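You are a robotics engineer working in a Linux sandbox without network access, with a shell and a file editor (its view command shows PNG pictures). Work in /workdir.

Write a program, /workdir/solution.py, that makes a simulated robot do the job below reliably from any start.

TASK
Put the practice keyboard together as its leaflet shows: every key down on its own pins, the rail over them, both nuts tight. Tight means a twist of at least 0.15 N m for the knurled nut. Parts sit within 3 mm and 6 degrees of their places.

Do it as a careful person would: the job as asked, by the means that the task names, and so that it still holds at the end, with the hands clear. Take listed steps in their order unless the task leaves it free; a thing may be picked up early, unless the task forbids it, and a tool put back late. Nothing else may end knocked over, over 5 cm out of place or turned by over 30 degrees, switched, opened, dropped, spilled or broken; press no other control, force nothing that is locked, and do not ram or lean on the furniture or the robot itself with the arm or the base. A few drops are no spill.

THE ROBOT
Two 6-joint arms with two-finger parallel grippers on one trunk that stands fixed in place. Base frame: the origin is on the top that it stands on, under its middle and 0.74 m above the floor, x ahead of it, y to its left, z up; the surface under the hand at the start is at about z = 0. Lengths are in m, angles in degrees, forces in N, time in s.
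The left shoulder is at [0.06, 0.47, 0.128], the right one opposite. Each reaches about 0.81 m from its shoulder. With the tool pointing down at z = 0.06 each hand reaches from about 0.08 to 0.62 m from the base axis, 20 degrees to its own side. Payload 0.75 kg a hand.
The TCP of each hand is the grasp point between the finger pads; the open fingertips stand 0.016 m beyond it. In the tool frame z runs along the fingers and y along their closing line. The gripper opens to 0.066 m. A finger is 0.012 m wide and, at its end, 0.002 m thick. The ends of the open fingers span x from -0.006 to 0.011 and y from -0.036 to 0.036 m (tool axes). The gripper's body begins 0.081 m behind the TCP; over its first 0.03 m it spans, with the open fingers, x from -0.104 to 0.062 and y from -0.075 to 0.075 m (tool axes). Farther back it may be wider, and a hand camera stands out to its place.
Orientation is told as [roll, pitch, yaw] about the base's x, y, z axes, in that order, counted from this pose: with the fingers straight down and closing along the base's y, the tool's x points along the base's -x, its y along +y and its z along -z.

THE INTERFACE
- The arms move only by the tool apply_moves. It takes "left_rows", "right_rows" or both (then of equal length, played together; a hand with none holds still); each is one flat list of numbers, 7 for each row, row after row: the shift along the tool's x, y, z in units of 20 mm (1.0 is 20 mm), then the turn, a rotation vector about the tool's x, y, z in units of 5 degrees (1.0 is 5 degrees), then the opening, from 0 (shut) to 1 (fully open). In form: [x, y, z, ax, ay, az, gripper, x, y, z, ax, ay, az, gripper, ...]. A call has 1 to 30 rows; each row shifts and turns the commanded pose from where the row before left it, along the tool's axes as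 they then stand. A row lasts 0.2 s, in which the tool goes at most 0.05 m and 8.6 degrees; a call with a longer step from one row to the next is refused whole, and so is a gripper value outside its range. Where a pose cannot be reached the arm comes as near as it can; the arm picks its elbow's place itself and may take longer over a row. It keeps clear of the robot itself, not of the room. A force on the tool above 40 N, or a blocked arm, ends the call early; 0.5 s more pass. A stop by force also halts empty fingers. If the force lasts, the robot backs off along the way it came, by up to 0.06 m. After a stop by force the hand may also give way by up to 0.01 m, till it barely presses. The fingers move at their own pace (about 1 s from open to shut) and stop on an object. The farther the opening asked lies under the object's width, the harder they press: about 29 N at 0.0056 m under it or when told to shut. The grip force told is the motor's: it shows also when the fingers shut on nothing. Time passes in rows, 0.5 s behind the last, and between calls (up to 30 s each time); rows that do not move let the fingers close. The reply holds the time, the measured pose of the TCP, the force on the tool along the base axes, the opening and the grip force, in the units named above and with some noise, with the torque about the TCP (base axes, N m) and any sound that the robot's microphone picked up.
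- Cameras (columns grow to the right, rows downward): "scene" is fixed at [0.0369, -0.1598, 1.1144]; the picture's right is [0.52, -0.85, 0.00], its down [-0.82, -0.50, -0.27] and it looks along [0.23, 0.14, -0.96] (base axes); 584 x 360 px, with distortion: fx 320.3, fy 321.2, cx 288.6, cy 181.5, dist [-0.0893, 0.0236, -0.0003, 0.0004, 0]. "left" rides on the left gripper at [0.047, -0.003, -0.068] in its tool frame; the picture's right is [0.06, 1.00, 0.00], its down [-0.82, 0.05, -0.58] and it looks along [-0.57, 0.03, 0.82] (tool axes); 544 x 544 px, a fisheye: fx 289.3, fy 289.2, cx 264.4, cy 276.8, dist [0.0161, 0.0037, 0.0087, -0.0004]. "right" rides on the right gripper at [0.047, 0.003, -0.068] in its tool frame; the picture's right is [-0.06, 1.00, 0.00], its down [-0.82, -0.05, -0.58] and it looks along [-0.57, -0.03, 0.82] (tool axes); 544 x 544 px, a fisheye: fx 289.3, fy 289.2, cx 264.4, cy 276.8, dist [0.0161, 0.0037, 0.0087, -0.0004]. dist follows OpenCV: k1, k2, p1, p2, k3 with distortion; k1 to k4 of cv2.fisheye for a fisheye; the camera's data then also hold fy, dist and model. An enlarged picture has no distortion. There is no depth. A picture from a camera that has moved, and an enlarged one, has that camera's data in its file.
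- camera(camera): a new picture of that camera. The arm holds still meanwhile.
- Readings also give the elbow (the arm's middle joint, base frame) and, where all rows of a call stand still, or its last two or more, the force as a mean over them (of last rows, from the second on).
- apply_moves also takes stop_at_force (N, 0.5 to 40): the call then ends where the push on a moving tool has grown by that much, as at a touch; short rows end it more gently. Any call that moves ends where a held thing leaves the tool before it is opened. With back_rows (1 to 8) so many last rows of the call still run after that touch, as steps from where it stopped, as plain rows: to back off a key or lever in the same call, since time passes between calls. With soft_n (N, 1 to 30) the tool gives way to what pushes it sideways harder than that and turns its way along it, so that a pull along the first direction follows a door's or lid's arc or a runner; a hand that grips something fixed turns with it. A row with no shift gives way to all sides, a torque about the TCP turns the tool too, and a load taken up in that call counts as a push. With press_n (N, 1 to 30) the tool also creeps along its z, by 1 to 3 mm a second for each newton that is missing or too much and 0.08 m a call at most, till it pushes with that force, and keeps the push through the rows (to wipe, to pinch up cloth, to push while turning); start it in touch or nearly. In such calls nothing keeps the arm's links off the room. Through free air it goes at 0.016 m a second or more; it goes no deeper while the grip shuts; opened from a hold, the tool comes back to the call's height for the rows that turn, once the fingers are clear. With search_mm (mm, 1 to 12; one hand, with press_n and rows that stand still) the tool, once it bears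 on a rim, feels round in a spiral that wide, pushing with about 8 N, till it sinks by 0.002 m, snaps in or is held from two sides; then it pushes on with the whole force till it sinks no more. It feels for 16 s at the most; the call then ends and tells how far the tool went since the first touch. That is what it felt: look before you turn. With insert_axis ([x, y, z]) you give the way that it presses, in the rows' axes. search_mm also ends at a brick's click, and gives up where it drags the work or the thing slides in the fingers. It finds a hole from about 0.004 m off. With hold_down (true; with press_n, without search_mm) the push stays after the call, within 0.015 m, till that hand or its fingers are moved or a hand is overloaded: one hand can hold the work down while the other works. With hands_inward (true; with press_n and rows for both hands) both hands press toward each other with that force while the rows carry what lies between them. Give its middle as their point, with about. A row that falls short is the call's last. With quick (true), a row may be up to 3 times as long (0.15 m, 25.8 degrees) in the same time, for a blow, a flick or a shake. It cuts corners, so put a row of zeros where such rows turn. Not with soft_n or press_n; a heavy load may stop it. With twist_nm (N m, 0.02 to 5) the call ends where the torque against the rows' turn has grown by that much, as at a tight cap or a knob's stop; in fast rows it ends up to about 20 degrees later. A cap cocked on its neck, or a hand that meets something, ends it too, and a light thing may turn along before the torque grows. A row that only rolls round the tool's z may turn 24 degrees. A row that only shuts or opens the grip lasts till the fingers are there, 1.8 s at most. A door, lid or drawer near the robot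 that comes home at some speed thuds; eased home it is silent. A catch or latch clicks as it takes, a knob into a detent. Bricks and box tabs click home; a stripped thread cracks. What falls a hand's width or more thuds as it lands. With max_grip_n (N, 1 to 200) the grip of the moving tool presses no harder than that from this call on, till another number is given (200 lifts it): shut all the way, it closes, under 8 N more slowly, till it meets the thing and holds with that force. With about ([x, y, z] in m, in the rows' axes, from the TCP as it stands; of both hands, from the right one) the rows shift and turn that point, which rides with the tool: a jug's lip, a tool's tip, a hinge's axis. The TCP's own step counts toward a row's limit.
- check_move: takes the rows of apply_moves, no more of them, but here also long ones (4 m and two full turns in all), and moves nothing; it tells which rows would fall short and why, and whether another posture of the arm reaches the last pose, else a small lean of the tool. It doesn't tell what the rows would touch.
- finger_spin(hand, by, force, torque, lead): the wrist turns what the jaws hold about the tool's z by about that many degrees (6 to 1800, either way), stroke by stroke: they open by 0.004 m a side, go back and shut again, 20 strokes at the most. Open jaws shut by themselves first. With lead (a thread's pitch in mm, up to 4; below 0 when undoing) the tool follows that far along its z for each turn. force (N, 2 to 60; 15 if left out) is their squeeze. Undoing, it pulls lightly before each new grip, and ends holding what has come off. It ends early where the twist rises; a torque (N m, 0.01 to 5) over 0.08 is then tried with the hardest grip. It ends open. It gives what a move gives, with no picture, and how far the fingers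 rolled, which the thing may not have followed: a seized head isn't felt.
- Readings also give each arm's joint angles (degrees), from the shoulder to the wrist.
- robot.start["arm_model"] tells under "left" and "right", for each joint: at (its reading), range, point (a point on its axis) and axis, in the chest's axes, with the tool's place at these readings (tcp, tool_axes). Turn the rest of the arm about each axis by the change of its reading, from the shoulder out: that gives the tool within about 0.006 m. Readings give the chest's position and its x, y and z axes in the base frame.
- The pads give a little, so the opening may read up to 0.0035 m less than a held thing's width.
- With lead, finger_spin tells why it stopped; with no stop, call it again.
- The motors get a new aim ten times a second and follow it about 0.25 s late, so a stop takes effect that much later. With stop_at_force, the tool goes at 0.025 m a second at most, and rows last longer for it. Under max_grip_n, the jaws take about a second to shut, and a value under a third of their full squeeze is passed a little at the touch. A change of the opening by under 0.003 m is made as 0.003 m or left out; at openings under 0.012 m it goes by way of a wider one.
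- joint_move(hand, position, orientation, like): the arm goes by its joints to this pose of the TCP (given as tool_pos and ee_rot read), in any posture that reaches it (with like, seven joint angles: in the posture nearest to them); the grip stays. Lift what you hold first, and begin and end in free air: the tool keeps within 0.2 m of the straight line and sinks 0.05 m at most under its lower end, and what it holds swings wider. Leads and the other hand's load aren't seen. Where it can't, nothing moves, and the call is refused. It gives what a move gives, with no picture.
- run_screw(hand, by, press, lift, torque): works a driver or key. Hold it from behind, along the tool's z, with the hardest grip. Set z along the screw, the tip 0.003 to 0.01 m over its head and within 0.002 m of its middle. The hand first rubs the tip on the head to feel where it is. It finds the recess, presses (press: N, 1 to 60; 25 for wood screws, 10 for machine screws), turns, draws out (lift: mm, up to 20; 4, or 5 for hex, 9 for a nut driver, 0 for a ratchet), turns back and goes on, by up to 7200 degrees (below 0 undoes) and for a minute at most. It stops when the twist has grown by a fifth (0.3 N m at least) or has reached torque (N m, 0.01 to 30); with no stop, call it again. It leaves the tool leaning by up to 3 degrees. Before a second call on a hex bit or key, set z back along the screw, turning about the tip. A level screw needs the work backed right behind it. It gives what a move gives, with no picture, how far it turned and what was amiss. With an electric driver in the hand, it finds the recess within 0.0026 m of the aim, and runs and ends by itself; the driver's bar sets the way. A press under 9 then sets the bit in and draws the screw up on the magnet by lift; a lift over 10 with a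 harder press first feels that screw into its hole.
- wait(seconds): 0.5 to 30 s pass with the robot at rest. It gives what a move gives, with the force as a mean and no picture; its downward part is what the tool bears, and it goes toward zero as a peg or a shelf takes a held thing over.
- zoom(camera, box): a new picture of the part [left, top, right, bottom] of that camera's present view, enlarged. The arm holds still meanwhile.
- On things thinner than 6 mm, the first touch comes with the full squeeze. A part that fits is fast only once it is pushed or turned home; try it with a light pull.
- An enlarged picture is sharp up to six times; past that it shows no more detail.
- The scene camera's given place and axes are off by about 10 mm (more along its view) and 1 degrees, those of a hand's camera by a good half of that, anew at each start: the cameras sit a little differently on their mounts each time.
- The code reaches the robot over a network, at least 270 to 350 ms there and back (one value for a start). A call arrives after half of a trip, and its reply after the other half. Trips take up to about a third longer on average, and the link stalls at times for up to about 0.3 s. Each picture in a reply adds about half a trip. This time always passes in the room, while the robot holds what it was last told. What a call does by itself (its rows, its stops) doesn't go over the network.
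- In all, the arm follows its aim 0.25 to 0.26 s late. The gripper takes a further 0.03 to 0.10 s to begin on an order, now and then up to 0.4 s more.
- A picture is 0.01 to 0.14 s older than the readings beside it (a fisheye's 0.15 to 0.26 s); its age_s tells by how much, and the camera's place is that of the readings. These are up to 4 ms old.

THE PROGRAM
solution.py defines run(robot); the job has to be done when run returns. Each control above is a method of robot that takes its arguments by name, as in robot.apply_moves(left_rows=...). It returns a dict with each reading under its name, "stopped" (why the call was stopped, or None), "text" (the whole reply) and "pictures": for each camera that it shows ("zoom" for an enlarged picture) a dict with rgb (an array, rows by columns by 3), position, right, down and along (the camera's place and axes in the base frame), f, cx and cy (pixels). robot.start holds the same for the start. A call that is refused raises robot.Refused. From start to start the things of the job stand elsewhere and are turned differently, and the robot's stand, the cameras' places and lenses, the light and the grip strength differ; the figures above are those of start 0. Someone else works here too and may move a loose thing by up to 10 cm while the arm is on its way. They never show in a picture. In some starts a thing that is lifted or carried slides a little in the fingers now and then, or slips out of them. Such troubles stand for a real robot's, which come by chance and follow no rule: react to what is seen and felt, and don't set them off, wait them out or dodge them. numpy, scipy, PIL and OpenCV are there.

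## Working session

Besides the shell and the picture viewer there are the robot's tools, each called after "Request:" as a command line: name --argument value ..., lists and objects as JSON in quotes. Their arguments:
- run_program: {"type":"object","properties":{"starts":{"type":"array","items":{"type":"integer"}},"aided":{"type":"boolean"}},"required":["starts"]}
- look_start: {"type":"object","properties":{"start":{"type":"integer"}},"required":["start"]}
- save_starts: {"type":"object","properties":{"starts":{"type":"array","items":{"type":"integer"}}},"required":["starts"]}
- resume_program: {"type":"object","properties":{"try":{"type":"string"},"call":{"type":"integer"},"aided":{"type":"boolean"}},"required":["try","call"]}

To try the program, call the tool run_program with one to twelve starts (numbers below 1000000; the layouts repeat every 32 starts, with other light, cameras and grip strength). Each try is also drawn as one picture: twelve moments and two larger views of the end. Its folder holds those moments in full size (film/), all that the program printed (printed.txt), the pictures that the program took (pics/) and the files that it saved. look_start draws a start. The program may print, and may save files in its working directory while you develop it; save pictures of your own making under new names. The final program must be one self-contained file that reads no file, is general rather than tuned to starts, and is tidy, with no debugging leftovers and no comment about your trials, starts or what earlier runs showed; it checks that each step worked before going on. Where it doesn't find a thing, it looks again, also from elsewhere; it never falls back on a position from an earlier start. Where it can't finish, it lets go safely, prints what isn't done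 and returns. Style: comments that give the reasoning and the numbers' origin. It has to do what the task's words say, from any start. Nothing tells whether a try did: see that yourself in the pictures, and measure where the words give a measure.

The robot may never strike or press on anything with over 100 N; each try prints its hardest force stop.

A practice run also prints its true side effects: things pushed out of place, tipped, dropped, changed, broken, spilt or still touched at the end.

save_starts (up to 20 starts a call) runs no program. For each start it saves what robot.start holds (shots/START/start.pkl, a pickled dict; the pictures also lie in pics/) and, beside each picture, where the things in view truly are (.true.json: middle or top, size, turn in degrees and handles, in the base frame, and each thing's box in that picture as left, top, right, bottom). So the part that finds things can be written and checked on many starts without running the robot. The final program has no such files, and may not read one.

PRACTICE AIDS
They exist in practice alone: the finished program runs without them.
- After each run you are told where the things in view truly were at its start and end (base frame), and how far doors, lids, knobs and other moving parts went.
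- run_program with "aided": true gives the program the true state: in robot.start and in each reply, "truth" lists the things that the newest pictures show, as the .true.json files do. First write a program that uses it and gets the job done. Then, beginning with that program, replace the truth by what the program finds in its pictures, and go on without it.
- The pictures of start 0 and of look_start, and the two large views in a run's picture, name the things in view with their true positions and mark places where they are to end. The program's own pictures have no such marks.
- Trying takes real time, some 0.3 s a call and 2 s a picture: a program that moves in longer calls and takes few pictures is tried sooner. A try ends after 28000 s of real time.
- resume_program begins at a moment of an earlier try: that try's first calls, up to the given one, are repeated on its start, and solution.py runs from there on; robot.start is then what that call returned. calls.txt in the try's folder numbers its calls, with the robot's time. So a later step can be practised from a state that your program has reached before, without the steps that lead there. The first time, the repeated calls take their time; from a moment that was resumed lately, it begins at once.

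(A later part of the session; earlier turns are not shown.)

Request:
run_program --starts '[97,98,99,100,101,102,103,104,105,107,108,124]' --aided true

```text
start 97: the program ran to its end; ended at 557 s after 199 calls; force stops 0; side effects: none; picture: runs/023_start97/film.png
truly, at the start (base frame, m): key bed middle [0.243, -0.01, 0.038], turned -179.0 degrees; red dot key middle [0.301, -0.297, 0.009], turned -86.0 degrees; sharp key middle [0.304, 0.205, 0.014], turned -84.0 degrees; orange dot key middle [0.284, 0.391, 0.009], turned -85.0 degrees; sharp key middle [0.35, -0.217, 0.014], turned -87.0 degrees; yellow dot key middle [0.3, 0.473, 0.009], turned 85.0 degrees; green dot key middle [0.299, -0.456, 0.009], turned -91.0 degrees; sharp key middle [0.441, -0.514, 0.014], turned 94.0 degrees; teal dot key middle [0.32, 0.143, 0.009], turned -90.0 degrees; sharp key middle [0.346, 0.325, 0.014], turned -72.0 degrees; blue dot key middle [0.304, -0.167, 0.009], turned -94.0 degrees; sharp key middle [0.469, -0.255, 0.014], turned 1.0 degrees; purple dot key middle [0.411, -0.395, 0.009], turned -91.0 degrees; pink dot key middle [0.241, 0.26, 0.009], turned -86.0 degrees; key stop rail middle [0.453, 0.303, 0.006], turned -89.0 degrees; knurled nut middle [0.468, -0.041, 0.007], turned -78.0 degrees
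truly, at the end (base frame, m): key bed middle [0.243, -0.01, 0.038], turned -179.0 degrees; red dot key middle [0.326, -0.012, 0.033], turned -179.0 degrees; sharp key middle [0.304, 0.205, 0.014], turned -84.0 degrees; orange dot key middle [0.302, -0.012, 0.033], turned -180.0 degrees; sharp key middle [0.35, -0.217, 0.014], turned -87.0 degrees; yellow dot key middle [0.277, 0.023, 0.047], turned -158.0 degrees; green dot key middle [0.299, -0.456, 0.009], turned -91.0 degrees; sharp key middle [0.441, -0.514, 0.014], turned 94.0 degrees; teal dot key middle [0.3, 0.069, 0.043], turned 91.0 degrees; sharp key middle [0.346, 0.325, 0.014], turned -72.0 degrees; blue dot key middle [0.304, -0.167, 0.009], turned -94.0 degrees; sharp key middle [0.469, -0.255, 0.014], turned 1.0 degrees; purple dot key middle [0.411, -0.395, 0.009], turned -91.0 degrees; pink dot key middle [0.241, 0.26, 0.009], turned -86.0 degrees; key stop rail middle [0.453, 0.303, 0.006], turned -89.0 degrees; knurled nut middle [0.468, -0.041, 0.007], turned -78.0 degrees
K 2
cpu 125

start 98: the program ran to its end; ended at 1841 s after 776 calls; force stops 0; side effects: none; picture: runs/023_start98/film.png
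truly, at the start (base frame, m): key bed middle [0.317, -0.204, 0.038], turned -89.0 degrees; red dot key middle [0.314, -0.487, 0.009], turned -86.0 degrees; sharp key middle [0.339, -0.008, 0.014], turned -92.0 degrees; orange dot key middle [0.423, 0.245, 0.009], turned -112.0 degrees; sharp key middle [0.321, -0.415, 0.014], turned -84.0 degrees; yellow dot key middle [0.253, 0.089, 0.009], turned -86.0 degrees; green dot key middle [0.342, -0.645, 0.009], turned -91.0 degrees; sharp key middle [0.387, -0.698, 0.014], turned -83.0 degrees; teal dot key middle [0.317, -0.048, 0.009], turned -93.0 degrees; sharp key middle [0.461, 0.113, 0.014], turned -99.0 degrees; blue dot key middle [0.282, -0.372, 0.009], turned -90.0 degrees; sharp key middle [0.323, -0.533, 0.014], turned -93.0 degrees; purple dot key middle [0.256, -0.588, 0.009], turned -85.0 degrees; pink dot key middle [0.302, 0.034, 0.009], turned -91.0 degrees; key stop rail middle [0.571, 0.038, 0.006], turned 11.0 degrees; knurled nut middle [0.471, -0.554, 0.007], turned -155.0 degrees
truly, at the end (base frame, m): key bed middle [0.288, -0.187, 0.038], turned -94.0 degrees; red dot key middle [0.297, -0.105, 0.033], turned -94.0 degrees; sharp key middle [0.318, -0.186, 0.038], turned -95.0 degrees; orange dot key middle [0.295, -0.128, 0.033], turned -94.0 degrees; sharp key middle [0.322, -0.115, 0.038], turned -93.0 degrees; yellow dot key middle [0.295, -0.152, 0.033], turned -94.0 degrees; green dot key middle [0.293, -0.175, 0.033], turned -94.0 degrees; sharp key middle [0.316, -0.213, 0.038], turned -94.0 degrees; teal dot key middle [0.292, -0.199, 0.033], turned -94.0 degrees; sharp key middle [0.315, -0.24, 0.038], turned -95.0 degrees; blue dot key middle [0.29, -0.222, 0.033], turned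 -94.0 degrees; sharp key middle [0.321, -0.143, 0.038], turned -93.0 degrees; purple dot key middle [0.289, -0.246, 0.033], turned -94.0 degrees; pink dot key middle [0.288, -0.268, 0.033], turned -94.0 degrees; key stop rail middle [0.319, -0.188, 0.055], turned -93.0 degrees; knurled nut middle [0.326, -0.081, 0.068], turned 70.0 degrees
K 15
orange: it is not where it was @ 45
nut: stopped in row 20 (right hand): the arm was blocked (hand on something outside); the commanded pose is no @ 164
nut: stopped in row 5 (right hand): the held thing left the tool; the commanded pose is now the measured one @ 164
cpu 154

start 99: the program did not end by itself; ended at 220 s after 80 calls; force stops 0; side effects: none; picture: runs/023_start99/film.png
truly, at the start (base frame, m): key bed middle [0.325, -0.03, 0.038], turned -91.0 degrees; red dot key middle [0.303, -0.285, 0.009], turned -86.0 degrees; sharp key middle [0.345, 0.192, 0.014], turned -90.0 degrees; orange dot key middle [0.313, 0.428, 0.009], turned -79.0 degrees; sharp key middle [0.345, -0.242, 0.014], turned -90.0 degrees; yellow dot key middle [0.286, 0.287, 0.009], turned -90.0 degrees; green dot key middle [0.335, -0.44, 0.009], turned -85.0 degrees; sharp key middle [0.36, -0.489, 0.014], turned -91.0 degrees; teal dot key middle [0.341, 0.15, 0.009], turned -94.0 degrees; sharp key middle [0.311, 0.346, 0.014], turned -84.0 degrees; blue dot key middle [0.328, -0.189, 0.009], turned -88.0 degrees; sharp key middle [0.378, -0.34, 0.014], turned 86.0 degrees; purple dot key middle [0.308, -0.383, 0.009], turned -93.0 degrees; pink dot key middle [0.321, 0.231, 0.009], turned -92.0 degrees; key stop rail middle [0.502, 0.352, 0.006], turned -80.0 degrees; knurled nut middle [0.59, -0.284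, 0.007], turned 59.0 degrees
truly, at the end (base frame, m): key bed middle [0.325, -0.03, 0.038], turned -91.0 degrees; red dot key middle [0.303, -0.285, 0.009], turned -86.0 degrees; sharp key middle [0.345, 0.192, 0.014], turned -90.0 degrees; orange dot key middle [0.313, 0.428, 0.009], turned -79.0 degrees; sharp key middle [0.345, -0.242, 0.014], turned -90.0 degrees; yellow dot key middle [0.286, 0.287, 0.009], turned -90.0 degrees; green dot key middle [0.335, -0.44, 0.009], turned -85.0 degrees; sharp key middle [0.36, -0.489, 0.014], turned -91.0 degrees; teal dot key middle [0.341, 0.15, 0.009], turned -94.0 degrees; sharp key middle [0.311, 0.346, 0.014], turned -84.0 degrees; blue dot key middle [0.328, -0.189, 0.009], turned -88.0 degrees; sharp key middle [0.378, -0.34, 0.014], turned 86.0 degrees; purple dot key middle [0.308, -0.383, 0.009], turned -93.0 degrees; pink dot key middle [0.321, 0.231, 0.009], turned -92.0 degrees; key stop rail middle [0.502, 0.352, 0.006], turned -80.0 degrees; knurled nut middle [0.59, -0.284, 0.007], turned 59.0 degrees
K 4

start 100: the program ran to its end; ended at 877 s after 337 calls; force stops 0; side effects: none; picture: runs/023_start100/film.png
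truly, at the start (base frame, m): key bed middle [0.313, -0.02, 0.038], turned -92.0 degrees; red dot key middle [0.32, -0.278, 0.009], turned -90.0 degrees; sharp key middle [0.363, 0.197, 0.014], turned -90.0 degrees; orange dot key middle [0.344, 0.424, 0.009], turned 93.0 degrees; sharp key middle [0.331, -0.239, 0.014], turned -88.0 degrees; yellow dot key middle [0.311, 0.291, 0.009], turned -89.0 degrees; green dot key middle [0.33, -0.441, 0.009], turned -86.0 degrees; sharp key middle [0.36, -0.488, 0.014], turned -93.0 degrees; teal dot key middle [0.233, 0.156, 0.009], turned -88.0 degrees; sharp key middle [0.32, 0.343, 0.014], turned -94.0 degrees; blue dot key middle [0.274, -0.195, 0.009], turned -85.0 degrees; sharp key middle [0.39, -0.326, 0.014], turned -95.0 degrees; purple dot key middle [0.304, -0.384, 0.009], turned -97.0 degrees; pink dot key middle [0.295, 0.239, 0.009], turned -88.0 degrees; key stop rail middle [0.56, 0.31, 0.006], turned -134.0 degrees; knurled nut middle [0.479, -0.199, 0.007], turned 2.0 degrees
truly, at the end (base frame, m): key bed middle [0.313, -0.02, 0.038], turned -92.0 degrees; red dot key middle [0.319, 0.063, 0.033], turned -92.0 degrees; sharp key middle [0.363, 0.197, 0.014], turned -90.0 degrees; orange dot key middle [0.319, 0.039, 0.033], turned -92.0 degrees; sharp key middle [0.331, -0.239, 0.014], turned -88.0 degrees; yellow dot key middle [0.317, 0.016, 0.033], turned -92.0 degrees; green dot key middle [0.318, -0.008, 0.033], turned -92.0 degrees; sharp key middle [0.36, -0.488, 0.014], turned -93.0 degrees; teal dot key middle [0.315, -0.031, 0.033], turned -92.0 degrees; sharp key middle [0.32, 0.343, 0.014], turned -94.0 degrees; blue dot key middle [0.315, -0.055, 0.033], turned -92.0 degrees;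 sharp key middle [0.322, -0.113, 0.038], turned -69.0 degrees; purple dot key middle [0.286, -0.099, 0.042], turned -82.0 degrees; pink dot key middle [0.295, 0.239, 0.009], turned -88.0 degrees; key stop rail middle [0.56, 0.31, 0.006], turned -134.0 degrees; knurled nut middle [0.479, -0.199, 0.007], turned 2.0 degrees
K 6
green: it is not where it was @ 63
cpu 148

start 101: the program ran to its end; ended at 1290 s after 534 calls; force stops 0; side effects: none; picture: runs/023_start101/film.png
truly, at the start (base frame, m): key bed middle [0.287, -0.08, 0.038], turned 5.0 degrees; red dot key middle [0.252, -0.349, 0.009], turned -92.0 degrees; sharp key middle [0.281, 0.156, 0.014], turned -75.0 degrees; orange dot key middle [0.269, 0.335, 0.009], turned -90.0 degrees; sharp key middle [0.211, -0.283, 0.014], turned -88.0 degrees; yellow dot key middle [0.314, 0.403, 0.009], turned 105.0 degrees; green dot key middle [0.273, -0.441, 0.009], turned -98.0 degrees; sharp key middle [0.285, -0.525, 0.014], turned -101.0 degrees; teal dot key middle [0.223, 0.095, 0.009], turned -94.0 degrees; sharp key middle [0.259, 0.288, 0.014], turned -91.0 degrees; blue dot key middle [0.292, -0.241, 0.009], turned -89.0 degrees; sharp key middle [0.29, -0.393, 0.014], turned -91.0 degrees; purple dot key middle [0.518, -0.428, 0.009], turned 163.0 degrees; pink dot key middle [0.274, 0.232, 0.009], turned -78.0 degrees; key stop rail middle [0.42, 0.224, 0.006], turned -92.0 degrees; knurled nut middle [0.421, -0.36, 0.007], turned -121.0 degrees
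truly, at the end (base frame, m): key bed middle [0.287, -0.08, 0.038], turned 5.0 degrees; red dot key middle [0.205, -0.084, 0.033], turned 6.0 degrees; sharp key middle [0.323, 0.114, 0.014], turned -86.0 degrees; orange dot key middle [0.228, -0.082, 0.033], turned 6.0 degrees; sharp key middle [0.211, -0.283, 0.014], turned -88.0 degrees; yellow dot key middle [0.252, -0.08, 0.033], turned 6.0 degrees; green dot key middle [0.275, -0.077, 0.033], turned 6.0 degrees; sharp key middle [0.285, -0.525, 0.014], turned -101.0 degrees; teal dot key middle [0.298, -0.075, 0.033], turned 6.0 degrees; sharp key middle [0.271, 0.069, 0.014], turned -88.0 degrees; blue dot key middle [0.322, -0.072, 0.033], turned 6.0 degrees; sharp key middle [0.29, -0.393, 0.014], turned -91.0 degrees; purple dot key middle [0.346, -0.07, 0.033], turned 5.0 degrees; pink dot key middle [0.371, -0.05, 0.055], turned 16.0 degrees; key stop rail middle [0.126, 0.034, 0.006], turned -112.0 degrees; knurled nut middle [0.421, -0.36, 0.007], turned -121.0 degrees
K 7
pink: the arm did not follow @ 97
pink: the arm did not follow @ 97
pink: the arm did not follow @ 97
Stopped: too many tries. Not done: pink, sharp, sharp, sharp, sharp, sharp, rail, nut, nut @ 171
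cpu 196

start 102: the program ran to its end; ended at 738 s after 311 calls; force stops 0; side effects: none; picture: runs/023_start102/film.png
truly, at the start (base frame, m): key bed middle [0.302, -0.147, 0.038], turned -86.0 degrees; red dot key middle [0.272, -0.398, 0.009], turned -93.0 degrees; sharp key middle [0.266, 0.109, 0.014], turned -91.0 degrees; orange dot key middle [0.148, 0.296, 0.009], turned -50.0 degrees; sharp key middle [0.327, -0.358, 0.014], turned -90.0 degrees; yellow dot key middle [0.311, 0.19, 0.009], turned -92.0 degrees; green dot key middle [0.32, -0.54, 0.009], turned -90.0 degrees; sharp key middle [0.326, -0.595, 0.014], turned -86.0 degrees; teal dot key middle [0.31, 0.047, 0.009], turned 91.0 degrees; sharp key middle [0.373, 0.281, 0.014], turned -71.0 degrees; blue dot key middle [0.278, -0.304, 0.009], turned -89.0 degrees; sharp key middle [0.319, -0.437, 0.014], turned -89.0 degrees; purple dot key middle [0.291, -0.494, 0.009], turned -89.0 degrees; pink dot key middle [0.307, 0.147, 0.009], turned -90.0 degrees; key stop rail middle [0.557, 0.262, 0.006], turned -80.0 degrees; knurled nut middle [0.465, -0.178, 0.007], turned -65.0 degrees
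truly, at the end (base frame, m): key bed middle [0.302, -0.147, 0.038], turned -86.0 degrees; red dot key middle [0.246, -0.333, 0.025], turned -126.0 degrees; sharp key middle [0.308, 0.011, 0.014], turned -88.0 degrees; orange dot key middle [0.148, 0.296, 0.009], turned -50.0 degrees; sharp key middle [0.326, -0.378, 0.006], turned 91.0 degrees; yellow dot key middle [0.311, 0.19, 0.009], turned -92.0 degrees; green dot key middle [0.32, -0.54, 0.009], turned -90.0 degrees; sharp key middle [0.326, -0.595, 0.014], turned -86.0 degrees; teal dot key middle [0.31, 0.047, 0.009], turned 91.0 degrees; sharp key middle [0.318, 0.087, 0.014], turned 96.0 degrees; blue dot key middle [0.278, -0.304, 0.009], turned -89.0 degrees; sharp key middle [0.319, -0.437, 0.014], turned -89.0 degrees; purple dot key middle [0.291, -0.494, 0.009], turned -89.0 degrees; pink dot key middle [0.132, -0.059, 0.009], turned 179.0 degrees; key stop rail middle [0.557, 0.262, 0.006], turned -80.0 degrees; knurled nut middle [0.465, -0.178, 0.007], turned -65.0 degrees
K 9
red: stopped in row 9 (right hand): the held thing left the tool; the commanded pose is now the measured one @ 39
Stopped: too many tries. Not done: red, orange, yellow, green, teal, blue, purple, pink, sharp, sharp, sharp, sharp, sharp, rail, nut, nut @ 102
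cpu 136

start 103: the program ran to its end; ended at 1198 s after 496 calls; force stops 0; side effects: none; picture: runs/023_start103/film.png
truly, at the start (base frame, m): key bed middle [0.326, -0.105, 0.038], turned 1.0 degrees; red dot key middle [0.325, -0.394, 0.009], turned -85.0 degrees; sharp key middle [0.316, 0.096, 0.014], turned -92.0 degrees; orange dot key middle [0.32, 0.285, 0.009], turned -90.0 degrees; sharp key middle [0.358, -0.331, 0.014], turned -88.0 degrees; yellow dot key middle [0.279, 0.348, 0.009], turned -78.0 degrees; green dot key middle [0.365, -0.535, 0.009], turned -93.0 degrees; sharp key middle [0.394, -0.592, 0.014], turned -84.0 degrees; teal dot key middle [0.215, 0.185, 0.009], turned -86.0 degrees; sharp key middle [0.329, 0.239, 0.014], turned -91.0 degrees; blue dot key middle [0.376, -0.277, 0.009], turned -96.0 degrees; sharp key middle [0.348, -0.436, 0.014], turned -90.0 degrees; purple dot key middle [0.299, -0.481, 0.009], turned -85.0 degrees; pink dot key middle [0.319, 0.132, 0.009], turned -90.0 degrees; key stop rail middle [0.513, 0.253, 0.006], turned 110.0 degrees; knurled nut middle [0.492, -0.472, 0.007], turned 11.0 degrees
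truly, at the end (base frame, m): key bed middle [0.326, -0.105, 0.038], turned 1.0 degrees; red dot key middle [0.244, -0.104, 0.033], turned 1.0 degrees; sharp key middle [0.322, -0.074, 0.055], turned -28.0 degrees; orange dot key middle [0.268, -0.102, 0.033], turned 1.0 degrees; sharp key middle [0.253, -0.076, 0.038], turned 1.0 degrees; yellow dot key middle [0.291, -0.102, 0.033], turned 1.0 degrees; green dot key middle [0.315, -0.102, 0.033], turned 1.0 degrees; sharp key middle [0.281, -0.077, 0.038], turned 1.0 degrees; teal dot key middle [0.338, -0.101, 0.033], turned 1.0 degrees; sharp key middle [0.329, 0.239, 0.014], turned -91.0 degrees; blue dot key middle [0.361, -0.101, 0.033], turned 1.0 degrees; sharp key middle [0.323, -0.077, 0.038], turned 1.0 degrees; purple dot key middle [0.385, -0.101, 0.033], turned 0.0 degrees; pink dot key middle [0.409, -0.101, 0.033], turned 0.0 degrees; key stop rail middle [0.513, 0.253, 0.006], turned 110.0 degrees; knurled nut middle [0.492, -0.472, 0.007], turned 11.0 degrees
K 11
yellow: stopped in row 6 (left hand): the held thing left the tool; the commanded pose is now the measured one @ 52
purple: stopped in row 6 (right hand): the held thing left the tool; the commanded pose is now the measured on @ 94
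cpu 160

start 104: the program ran to its end; ended at 1162 s after 502 calls; force stops 0; side effects: pk note12 is still touched; picture: runs/023_start104/film.png
truly, at the start (base frame, m): key bed middle [0.317, -0.027, 0.038], turned -97.0 degrees; red dot key middle [0.312, -0.294, 0.009], turned -92.0 degrees; sharp key middle [0.294, 0.192, 0.014], turned -93.0 degrees; orange dot key middle [0.273, 0.393, 0.009], turned -88.0 degrees; sharp key middle [0.268, -0.236, 0.014], turned -94.0 degrees; yellow dot key middle [0.333, 0.309, 0.009], turned -90.0 degrees; green dot key middle [0.336, -0.429, 0.009], turned -85.0 degrees; sharp key middle [0.443, -0.49, 0.014], turned -81.0 degrees; teal dot key middle [0.298, 0.137, 0.009], turned -92.0 degrees; sharp key middle [0.278, 0.346, 0.014], turned 92.0 degrees; blue dot key middle [0.32, -0.193, 0.009], turned -90.0 degrees; sharp key middle [0.341, -0.341, 0.014], turned -87.0 degrees; purple dot key middle [0.275, -0.38, 0.009], turned -91.0 degrees; pink dot key middle [0.327, 0.234, 0.009], turned -91.0 degrees; key stop rail middle [0.55, 0.369, 0.006], turned -125.0 degrees; knurled nut middle [0.488, -0.363, 0.007], turned 117.0 degrees
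truly, at the end (base frame, m): key bed middle [0.317, -0.027, 0.038], turned -97.0 degrees; red dot key middle [0.33, 0.054, 0.033], turned -97.0 degrees; sharp key middle [0.294, 0.192, 0.014], turned -93.0 degrees; orange dot key middle [0.327, 0.031, 0.033], turned -97.0 degrees; sharp key middle [0.268, -0.236, 0.014], turned -94.0 degrees; yellow dot key middle [0.324, 0.007, 0.033], turned -97.0 degrees; green dot key middle [0.321, -0.016, 0.033], turned -97.0 degrees; sharp key middle [0.443, -0.49, 0.014], turned -81.0 degrees; teal dot key middle [0.318, -0.039, 0.033], turned -97.0 degrees; sharp key middle [0.278, 0.346, 0.014], turned 92.0 degrees; blue dot key middle [0.317, -0.062, 0.033], turned -97.0 degrees; sharp key middle [0.341, -0.341, 0.014], turned -87.0 degrees; purple dot key middle [0.314, -0.085, 0.033], turned -96.0 degrees; pink dot key middle [0.189, -0.023, 0.096], turned 159.0 degrees; key stop rail middle [0.55, 0.369, 0.006], turned -125.0 degrees; knurled nut middle [0.488, -0.363, 0.007], turned 117.0 degrees
K 13
pink: stopped in row 6 (right hand): the held thing left the tool; the commanded pose is now the measured one @ 96
pink: the other hand does not see it @ 112
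pink: the other hand does not see it @ 121
pink: it does not go on @ 149
pink: the arm did not follow @ 149
pink: the arm did not follow @ 149
pink: the arm did not follow @ 149
Stopped: too many tries. Not done: pink, sharp, sharp, sharp, sharp, sharp, rail, nut, nut @ 149
While taking the hands away: the arm did not follow @ 149
While taking the hands away: the arm did not follow @ 149
While taking the hands away: the arm did not follow @ 149
cpu 123

start 105: the program ran to its end; ended at 1493 s after 612 calls; force stops 0; side effects: none; picture: runs/023_start105/film.png
truly, at the start (base frame, m): key bed middle [0.309, -0.037, 0.038], turned -90.0 degrees; red dot key middle [0.382, -0.285, 0.009], turned -88.0 degrees; sharp key middle [0.306, 0.477, 0.014], turned 82.0 degrees; orange dot key middle [0.319, 0.385, 0.009], turned -90.0 degrees; sharp key middle [0.337, -0.246, 0.014], turned -88.0 degrees; yellow dot key middle [0.269, 0.299, 0.009], turned -90.0 degrees; green dot key middle [0.284, -0.437, 0.009], turned -89.0 degrees; sharp key middle [0.386, -0.492, 0.014], turned -85.0 degrees; teal dot key middle [0.271, 0.154, 0.009], turned -71.0 degrees; sharp key middle [0.345, 0.338, 0.014], turned -90.0 degrees; blue dot key middle [0.32, -0.204, 0.009], turned -90.0 degrees; sharp key middle [0.377, -0.328, 0.014], turned -93.0 degrees; purple dot key middle [0.276, -0.378, 0.009], turned -94.0 degrees; pink dot key middle [0.303, 0.252, 0.009], turned -89.0 degrees; key stop rail middle [0.478, 0.259, 0.006], turned -88.0 degrees; knurled nut middle [0.526, -0.336, 0.007], turned -10.0 degrees
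truly, at the end (base frame, m): key bed middle [0.309, -0.037, 0.038], turned -90.0 degrees; red dot key middle [0.312, 0.045, 0.033], turned -91.0 degrees; sharp key middle [0.337, -0.087, 0.038], turned -90.0 degrees; orange dot key middle [0.313, 0.022, 0.033], turned -90.0 degrees; sharp key middle [0.338, -0.034, 0.038], turned -90.0 degrees; yellow dot key middle [0.313, -0.001, 0.033], turned -90.0 degrees; green dot key middle [0.312, -0.025, 0.033], turned -90.0 degrees; sharp key middle [0.338, -0.06, 0.038], turned -90.0 degrees; teal dot key middle [0.312, -0.048, 0.033], turned -90.0 degrees; sharp key middle [0.339, 0.036, 0.038], turned -91.0 degrees; blue dot key middle [0.312, -0.072, 0.033], turned -90.0 degrees; sharp key middle [0.337, 0.008, 0.038], turned -90.0 degrees; purple dot key middle [0.313, -0.095, 0.033], turned -89.0 degrees; pink dot key middle [0.312, -0.119, 0.033], turned -90.0 degrees; key stop rail middle [0.34, -0.037, 0.055], turned 90.0 degrees; knurled nut middle [0.214, 0.051, 0.04], turned 46.0 degrees
K 14
green: it does not sit right @ 65
cpu 168

start 107: the program ran to its end; ended at 2162 s after 963 calls; force stops 0; side effects: none; picture: runs/023_start107/film.png
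truly, at the start (base frame, m): key bed middle [0.3, -0.233, 0.038], turned -3.0 degrees; red dot key middle [0.305, -0.488, 0.009], turned -86.0 degrees; sharp key middle [0.331, -0.01, 0.014], turned -92.0 degrees; orange dot key middle [0.292, 0.196, 0.009], turned 84.0 degrees; sharp key middle [0.345, -0.442, 0.014], turned -90.0 degrees; yellow dot key middle [0.3, 0.083, 0.009], turned -90.0 degrees; green dot key middle [0.254, -0.638, 0.009], turned -89.0 degrees; sharp key middle [0.378, -0.688, 0.014], turned -102.0 degrees; teal dot key middle [0.299, -0.053, 0.009], turned -88.0 degrees; sharp key middle [0.454, 0.142, 0.014], turned -92.0 degrees; blue dot key middle [0.323, -0.404, 0.009], turned -93.0 degrees; sharp key middle [0.328, -0.534, 0.014], turned -88.0 degrees; purple dot key middle [0.264, -0.578, 0.009], turned -94.0 degrees; pink dot key middle [0.281, 0.033, 0.009], turned 93.0 degrees; key stop rail middle [0.467, -0.032, 0.006], turned -90.0 degrees; knurled nut middle [0.477, -0.555, 0.007], turned -73.0 degrees
truly, at the end (base frame, m): key bed middle [0.299, -0.235, 0.038], turned -2.0 degrees; red dot key middle [0.217, -0.23, 0.033], turned -2.0 degrees; sharp key middle [0.256, -0.206, 0.038], turned -2.0 degrees; orange dot key middle [0.24, -0.23, 0.033], turned -2.0 degrees; sharp key middle [0.297, -0.207, 0.038], turned -2.0 degrees; yellow dot key middle [0.264, -0.232, 0.033], turned -2.0 degrees; green dot key middle [0.288, -0.232, 0.033], turned -2.0 degrees; sharp key middle [0.325, -0.207, 0.038], turned -3.0 degrees; teal dot key middle [0.311, -0.233, 0.033], turned -2.0 degrees; sharp key middle [0.351, -0.209, 0.038], turned -2.0 degrees; blue dot key middle [0.335, -0.233, 0.033], turned -2.0 degrees;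 sharp key middle [0.228, -0.205, 0.038], turned -2.0 degrees; purple dot key middle [0.358, -0.234, 0.033], turned -3.0 degrees; pink dot key middle [0.382, -0.235, 0.033], turned -3.0 degrees; key stop rail middle [0.299, -0.204, 0.055], turned 178.0 degrees; knurled nut middle [0.459, -0.556, 0.012], turned -92.0 degrees
K 15
orange: it is not where it was @ 45
rail: stopped in row 7 (right hand): the held thing left the tool; the commanded pose is now the measured one @ 151
nut: stopped in row 7 (right hand): the held thing left the tool; the commanded pose is now the measured one @ 163
nut: it is not to be found @ 203
nut: it is not to be found @ 227
nut: it is not to be found @ 245
nut: it is not to be found @ 269
nut: it is not to be found @ 287
nut: it is not to be found @ 311
nut: it is not to be found @ 329
Stopped: too many tries. Not done: nut @ 329
cpu 169

start 108: the program ran to its end; ended at 836 s after 322 calls; force stops 0; side effects: none; picture: runs/023_start108/film.png
truly, at the start (base frame, m): key bed middle [0.32, -0.12, 0.038], turned -83.0 degrees; red dot key middle [0.328, -0.391, 0.009], turned -94.0 degrees; sharp key middle [0.327, 0.089, 0.014], turned -90.0 degrees; orange dot key middle [0.328, 0.285, 0.009], turned -87.0 degrees; sharp key middle [0.345, -0.342, 0.014], turned -90.0 degrees; yellow dot key middle [0.322, 0.186, 0.009], turned -83.0 degrees; green dot key middle [0.262, -0.539, 0.009], turned -79.0 degrees; sharp key middle [0.352, -0.603, 0.014], turned -95.0 degrees; teal dot key middle [0.321, 0.053, 0.009], turned -91.0 degrees; sharp key middle [0.345, 0.238, 0.014], turned -90.0 degrees; blue dot key middle [0.25, -0.301, 0.009], turned -87.0 degrees; sharp key middle [0.345, -0.436, 0.014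], turned -90.0 degrees; purple dot key middle [0.327, -0.476, 0.009], turned -89.0 degrees; pink dot key middle [0.32, 0.126, 0.009], turned -91.0 degrees; key stop rail middle [0.465, 0.182, 0.006], turned -92.0 degrees; knurled nut middle [0.435, -0.294, 0.007], turned 43.0 degrees
truly, at the end (base frame, m): key bed middle [0.32, -0.121, 0.038], turned -83.0 degrees; red dot key middle [0.313, -0.039, 0.033], turned -82.0 degrees; sharp key middle [0.327, 0.089, 0.014], turned -90.0 degrees; orange dot key middle [0.316, -0.062, 0.033], turned -83.0 degrees; sharp key middle [0.345, -0.342, 0.014], turned -90.0 degrees; yellow dot key middle [0.32, -0.085, 0.033], turned -83.0 degrees; green dot key middle [0.322, -0.108, 0.033], turned -83.0 degrees; sharp key middle [0.352, -0.603, 0.014], turned -95.0 degrees; teal dot key middle [0.325, -0.132, 0.033], turned -82.0 degrees; sharp key middle [0.345, 0.238, 0.014], turned -90.0 degrees; blue dot key middle [0.294, -0.195, 0.045], turned 8.0 degrees; sharp key middle [0.345, -0.436, 0.014], turned -90.0 degrees; purple dot key middle [0.309, -0.216, 0.042], turned -72.0 degrees; pink dot key middle [0.32, 0.126, 0.009], turned -91.0 degrees; key stop rail middle [0.465, 0.182, 0.006], turned -92.0 degrees; knurled nut middle [0.435, -0.294, 0.007], turned 43.0 degrees
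K 5
red: it is not where it was @ 38
cpu 142

start 124: the program ran to its end; ended at 1491 s after 650 calls; force stops 0; side effects: none; picture: runs/023_start124/film.png
truly, at the start (base frame, m): key bed middle [0.323, -0.017, 0.038], turned -8.0 degrees; red dot key middle [0.272, -0.3, 0.009], turned -82.0 degrees; sharp key middle [0.336, 0.202, 0.014], turned -87.0 degrees; orange dot key middle [0.402, 0.455, 0.009], turned -98.0 degrees; sharp key middle [0.284, -0.245, 0.014], turned 86.0 degrees; yellow dot key middle [0.215, 0.3, 0.009], turned -90.0 degrees; green dot key middle [0.332, -0.435, 0.009], turned -92.0 degrees; sharp key middle [0.322, -0.476, 0.014], turned -88.0 degrees; teal dot key middle [0.306, 0.15, 0.009], turned -88.0 degrees; sharp key middle [0.333, 0.377, 0.014], turned -86.0 degrees; blue dot key middle [0.328, -0.195, 0.009], turned -95.0 degrees; sharp key middle [0.583, -0.354, 0.014], turned -174.0 degrees; purple dot key middle [0.288, -0.373, 0.009], turned -99.0 degrees; pink dot key middle [0.234, 0.248, 0.009], turned -95.0 degrees; key stop rail middle [0.468, 0.257, 0.006], turned -95.0 degrees; knurled nut middle [0.418, -0.253, 0.007], turned 28.0 degrees
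truly, at the end (base frame, m): key bed middle [0.323, -0.016, 0.038], turned -8.0 degrees; red dot key middle [0.243, -0.001, 0.033], turned -9.0 degrees; sharp key middle [0.324, 0.013, 0.038], turned -8.0 degrees; orange dot key middle [0.266, -0.005, 0.033], turned -8.0 degrees; sharp key middle [0.256, 0.023, 0.038], turned -9.0 degrees; yellow dot key middle [0.289, -0.008, 0.033], turned -9.0 degrees; green dot key middle [0.312, -0.011, 0.033], turned -8.0 degrees; sharp key middle [0.284, 0.019, 0.038], turned -9.0 degrees; teal dot key middle [0.336, -0.014, 0.033], turned -8.0 degrees; sharp key middle [0.351, 0.009, 0.038], turned -9.0 degrees; blue dot key middle [0.359, -0.019, 0.033], turned -8.0 degrees; sharp key middle [0.583, -0.354, 0.014], turned -174.0 degrees; purple dot key middle [0.382, -0.022, 0.033], turned -8.0 degrees; pink dot key middle [0.405, -0.025, 0.033], turned -8.0 degrees; key stop rail middle [0.468, 0.257, 0.006], turned -95.0 degrees; knurled nut middle [0.171, 0.014, 0.007], turned 18.0 degrees
K 15
sharp: it is not where it was @ 127
Stopped: too many tries. Not done: sharp, rail, nut, nut @ 190
cpu 162
```

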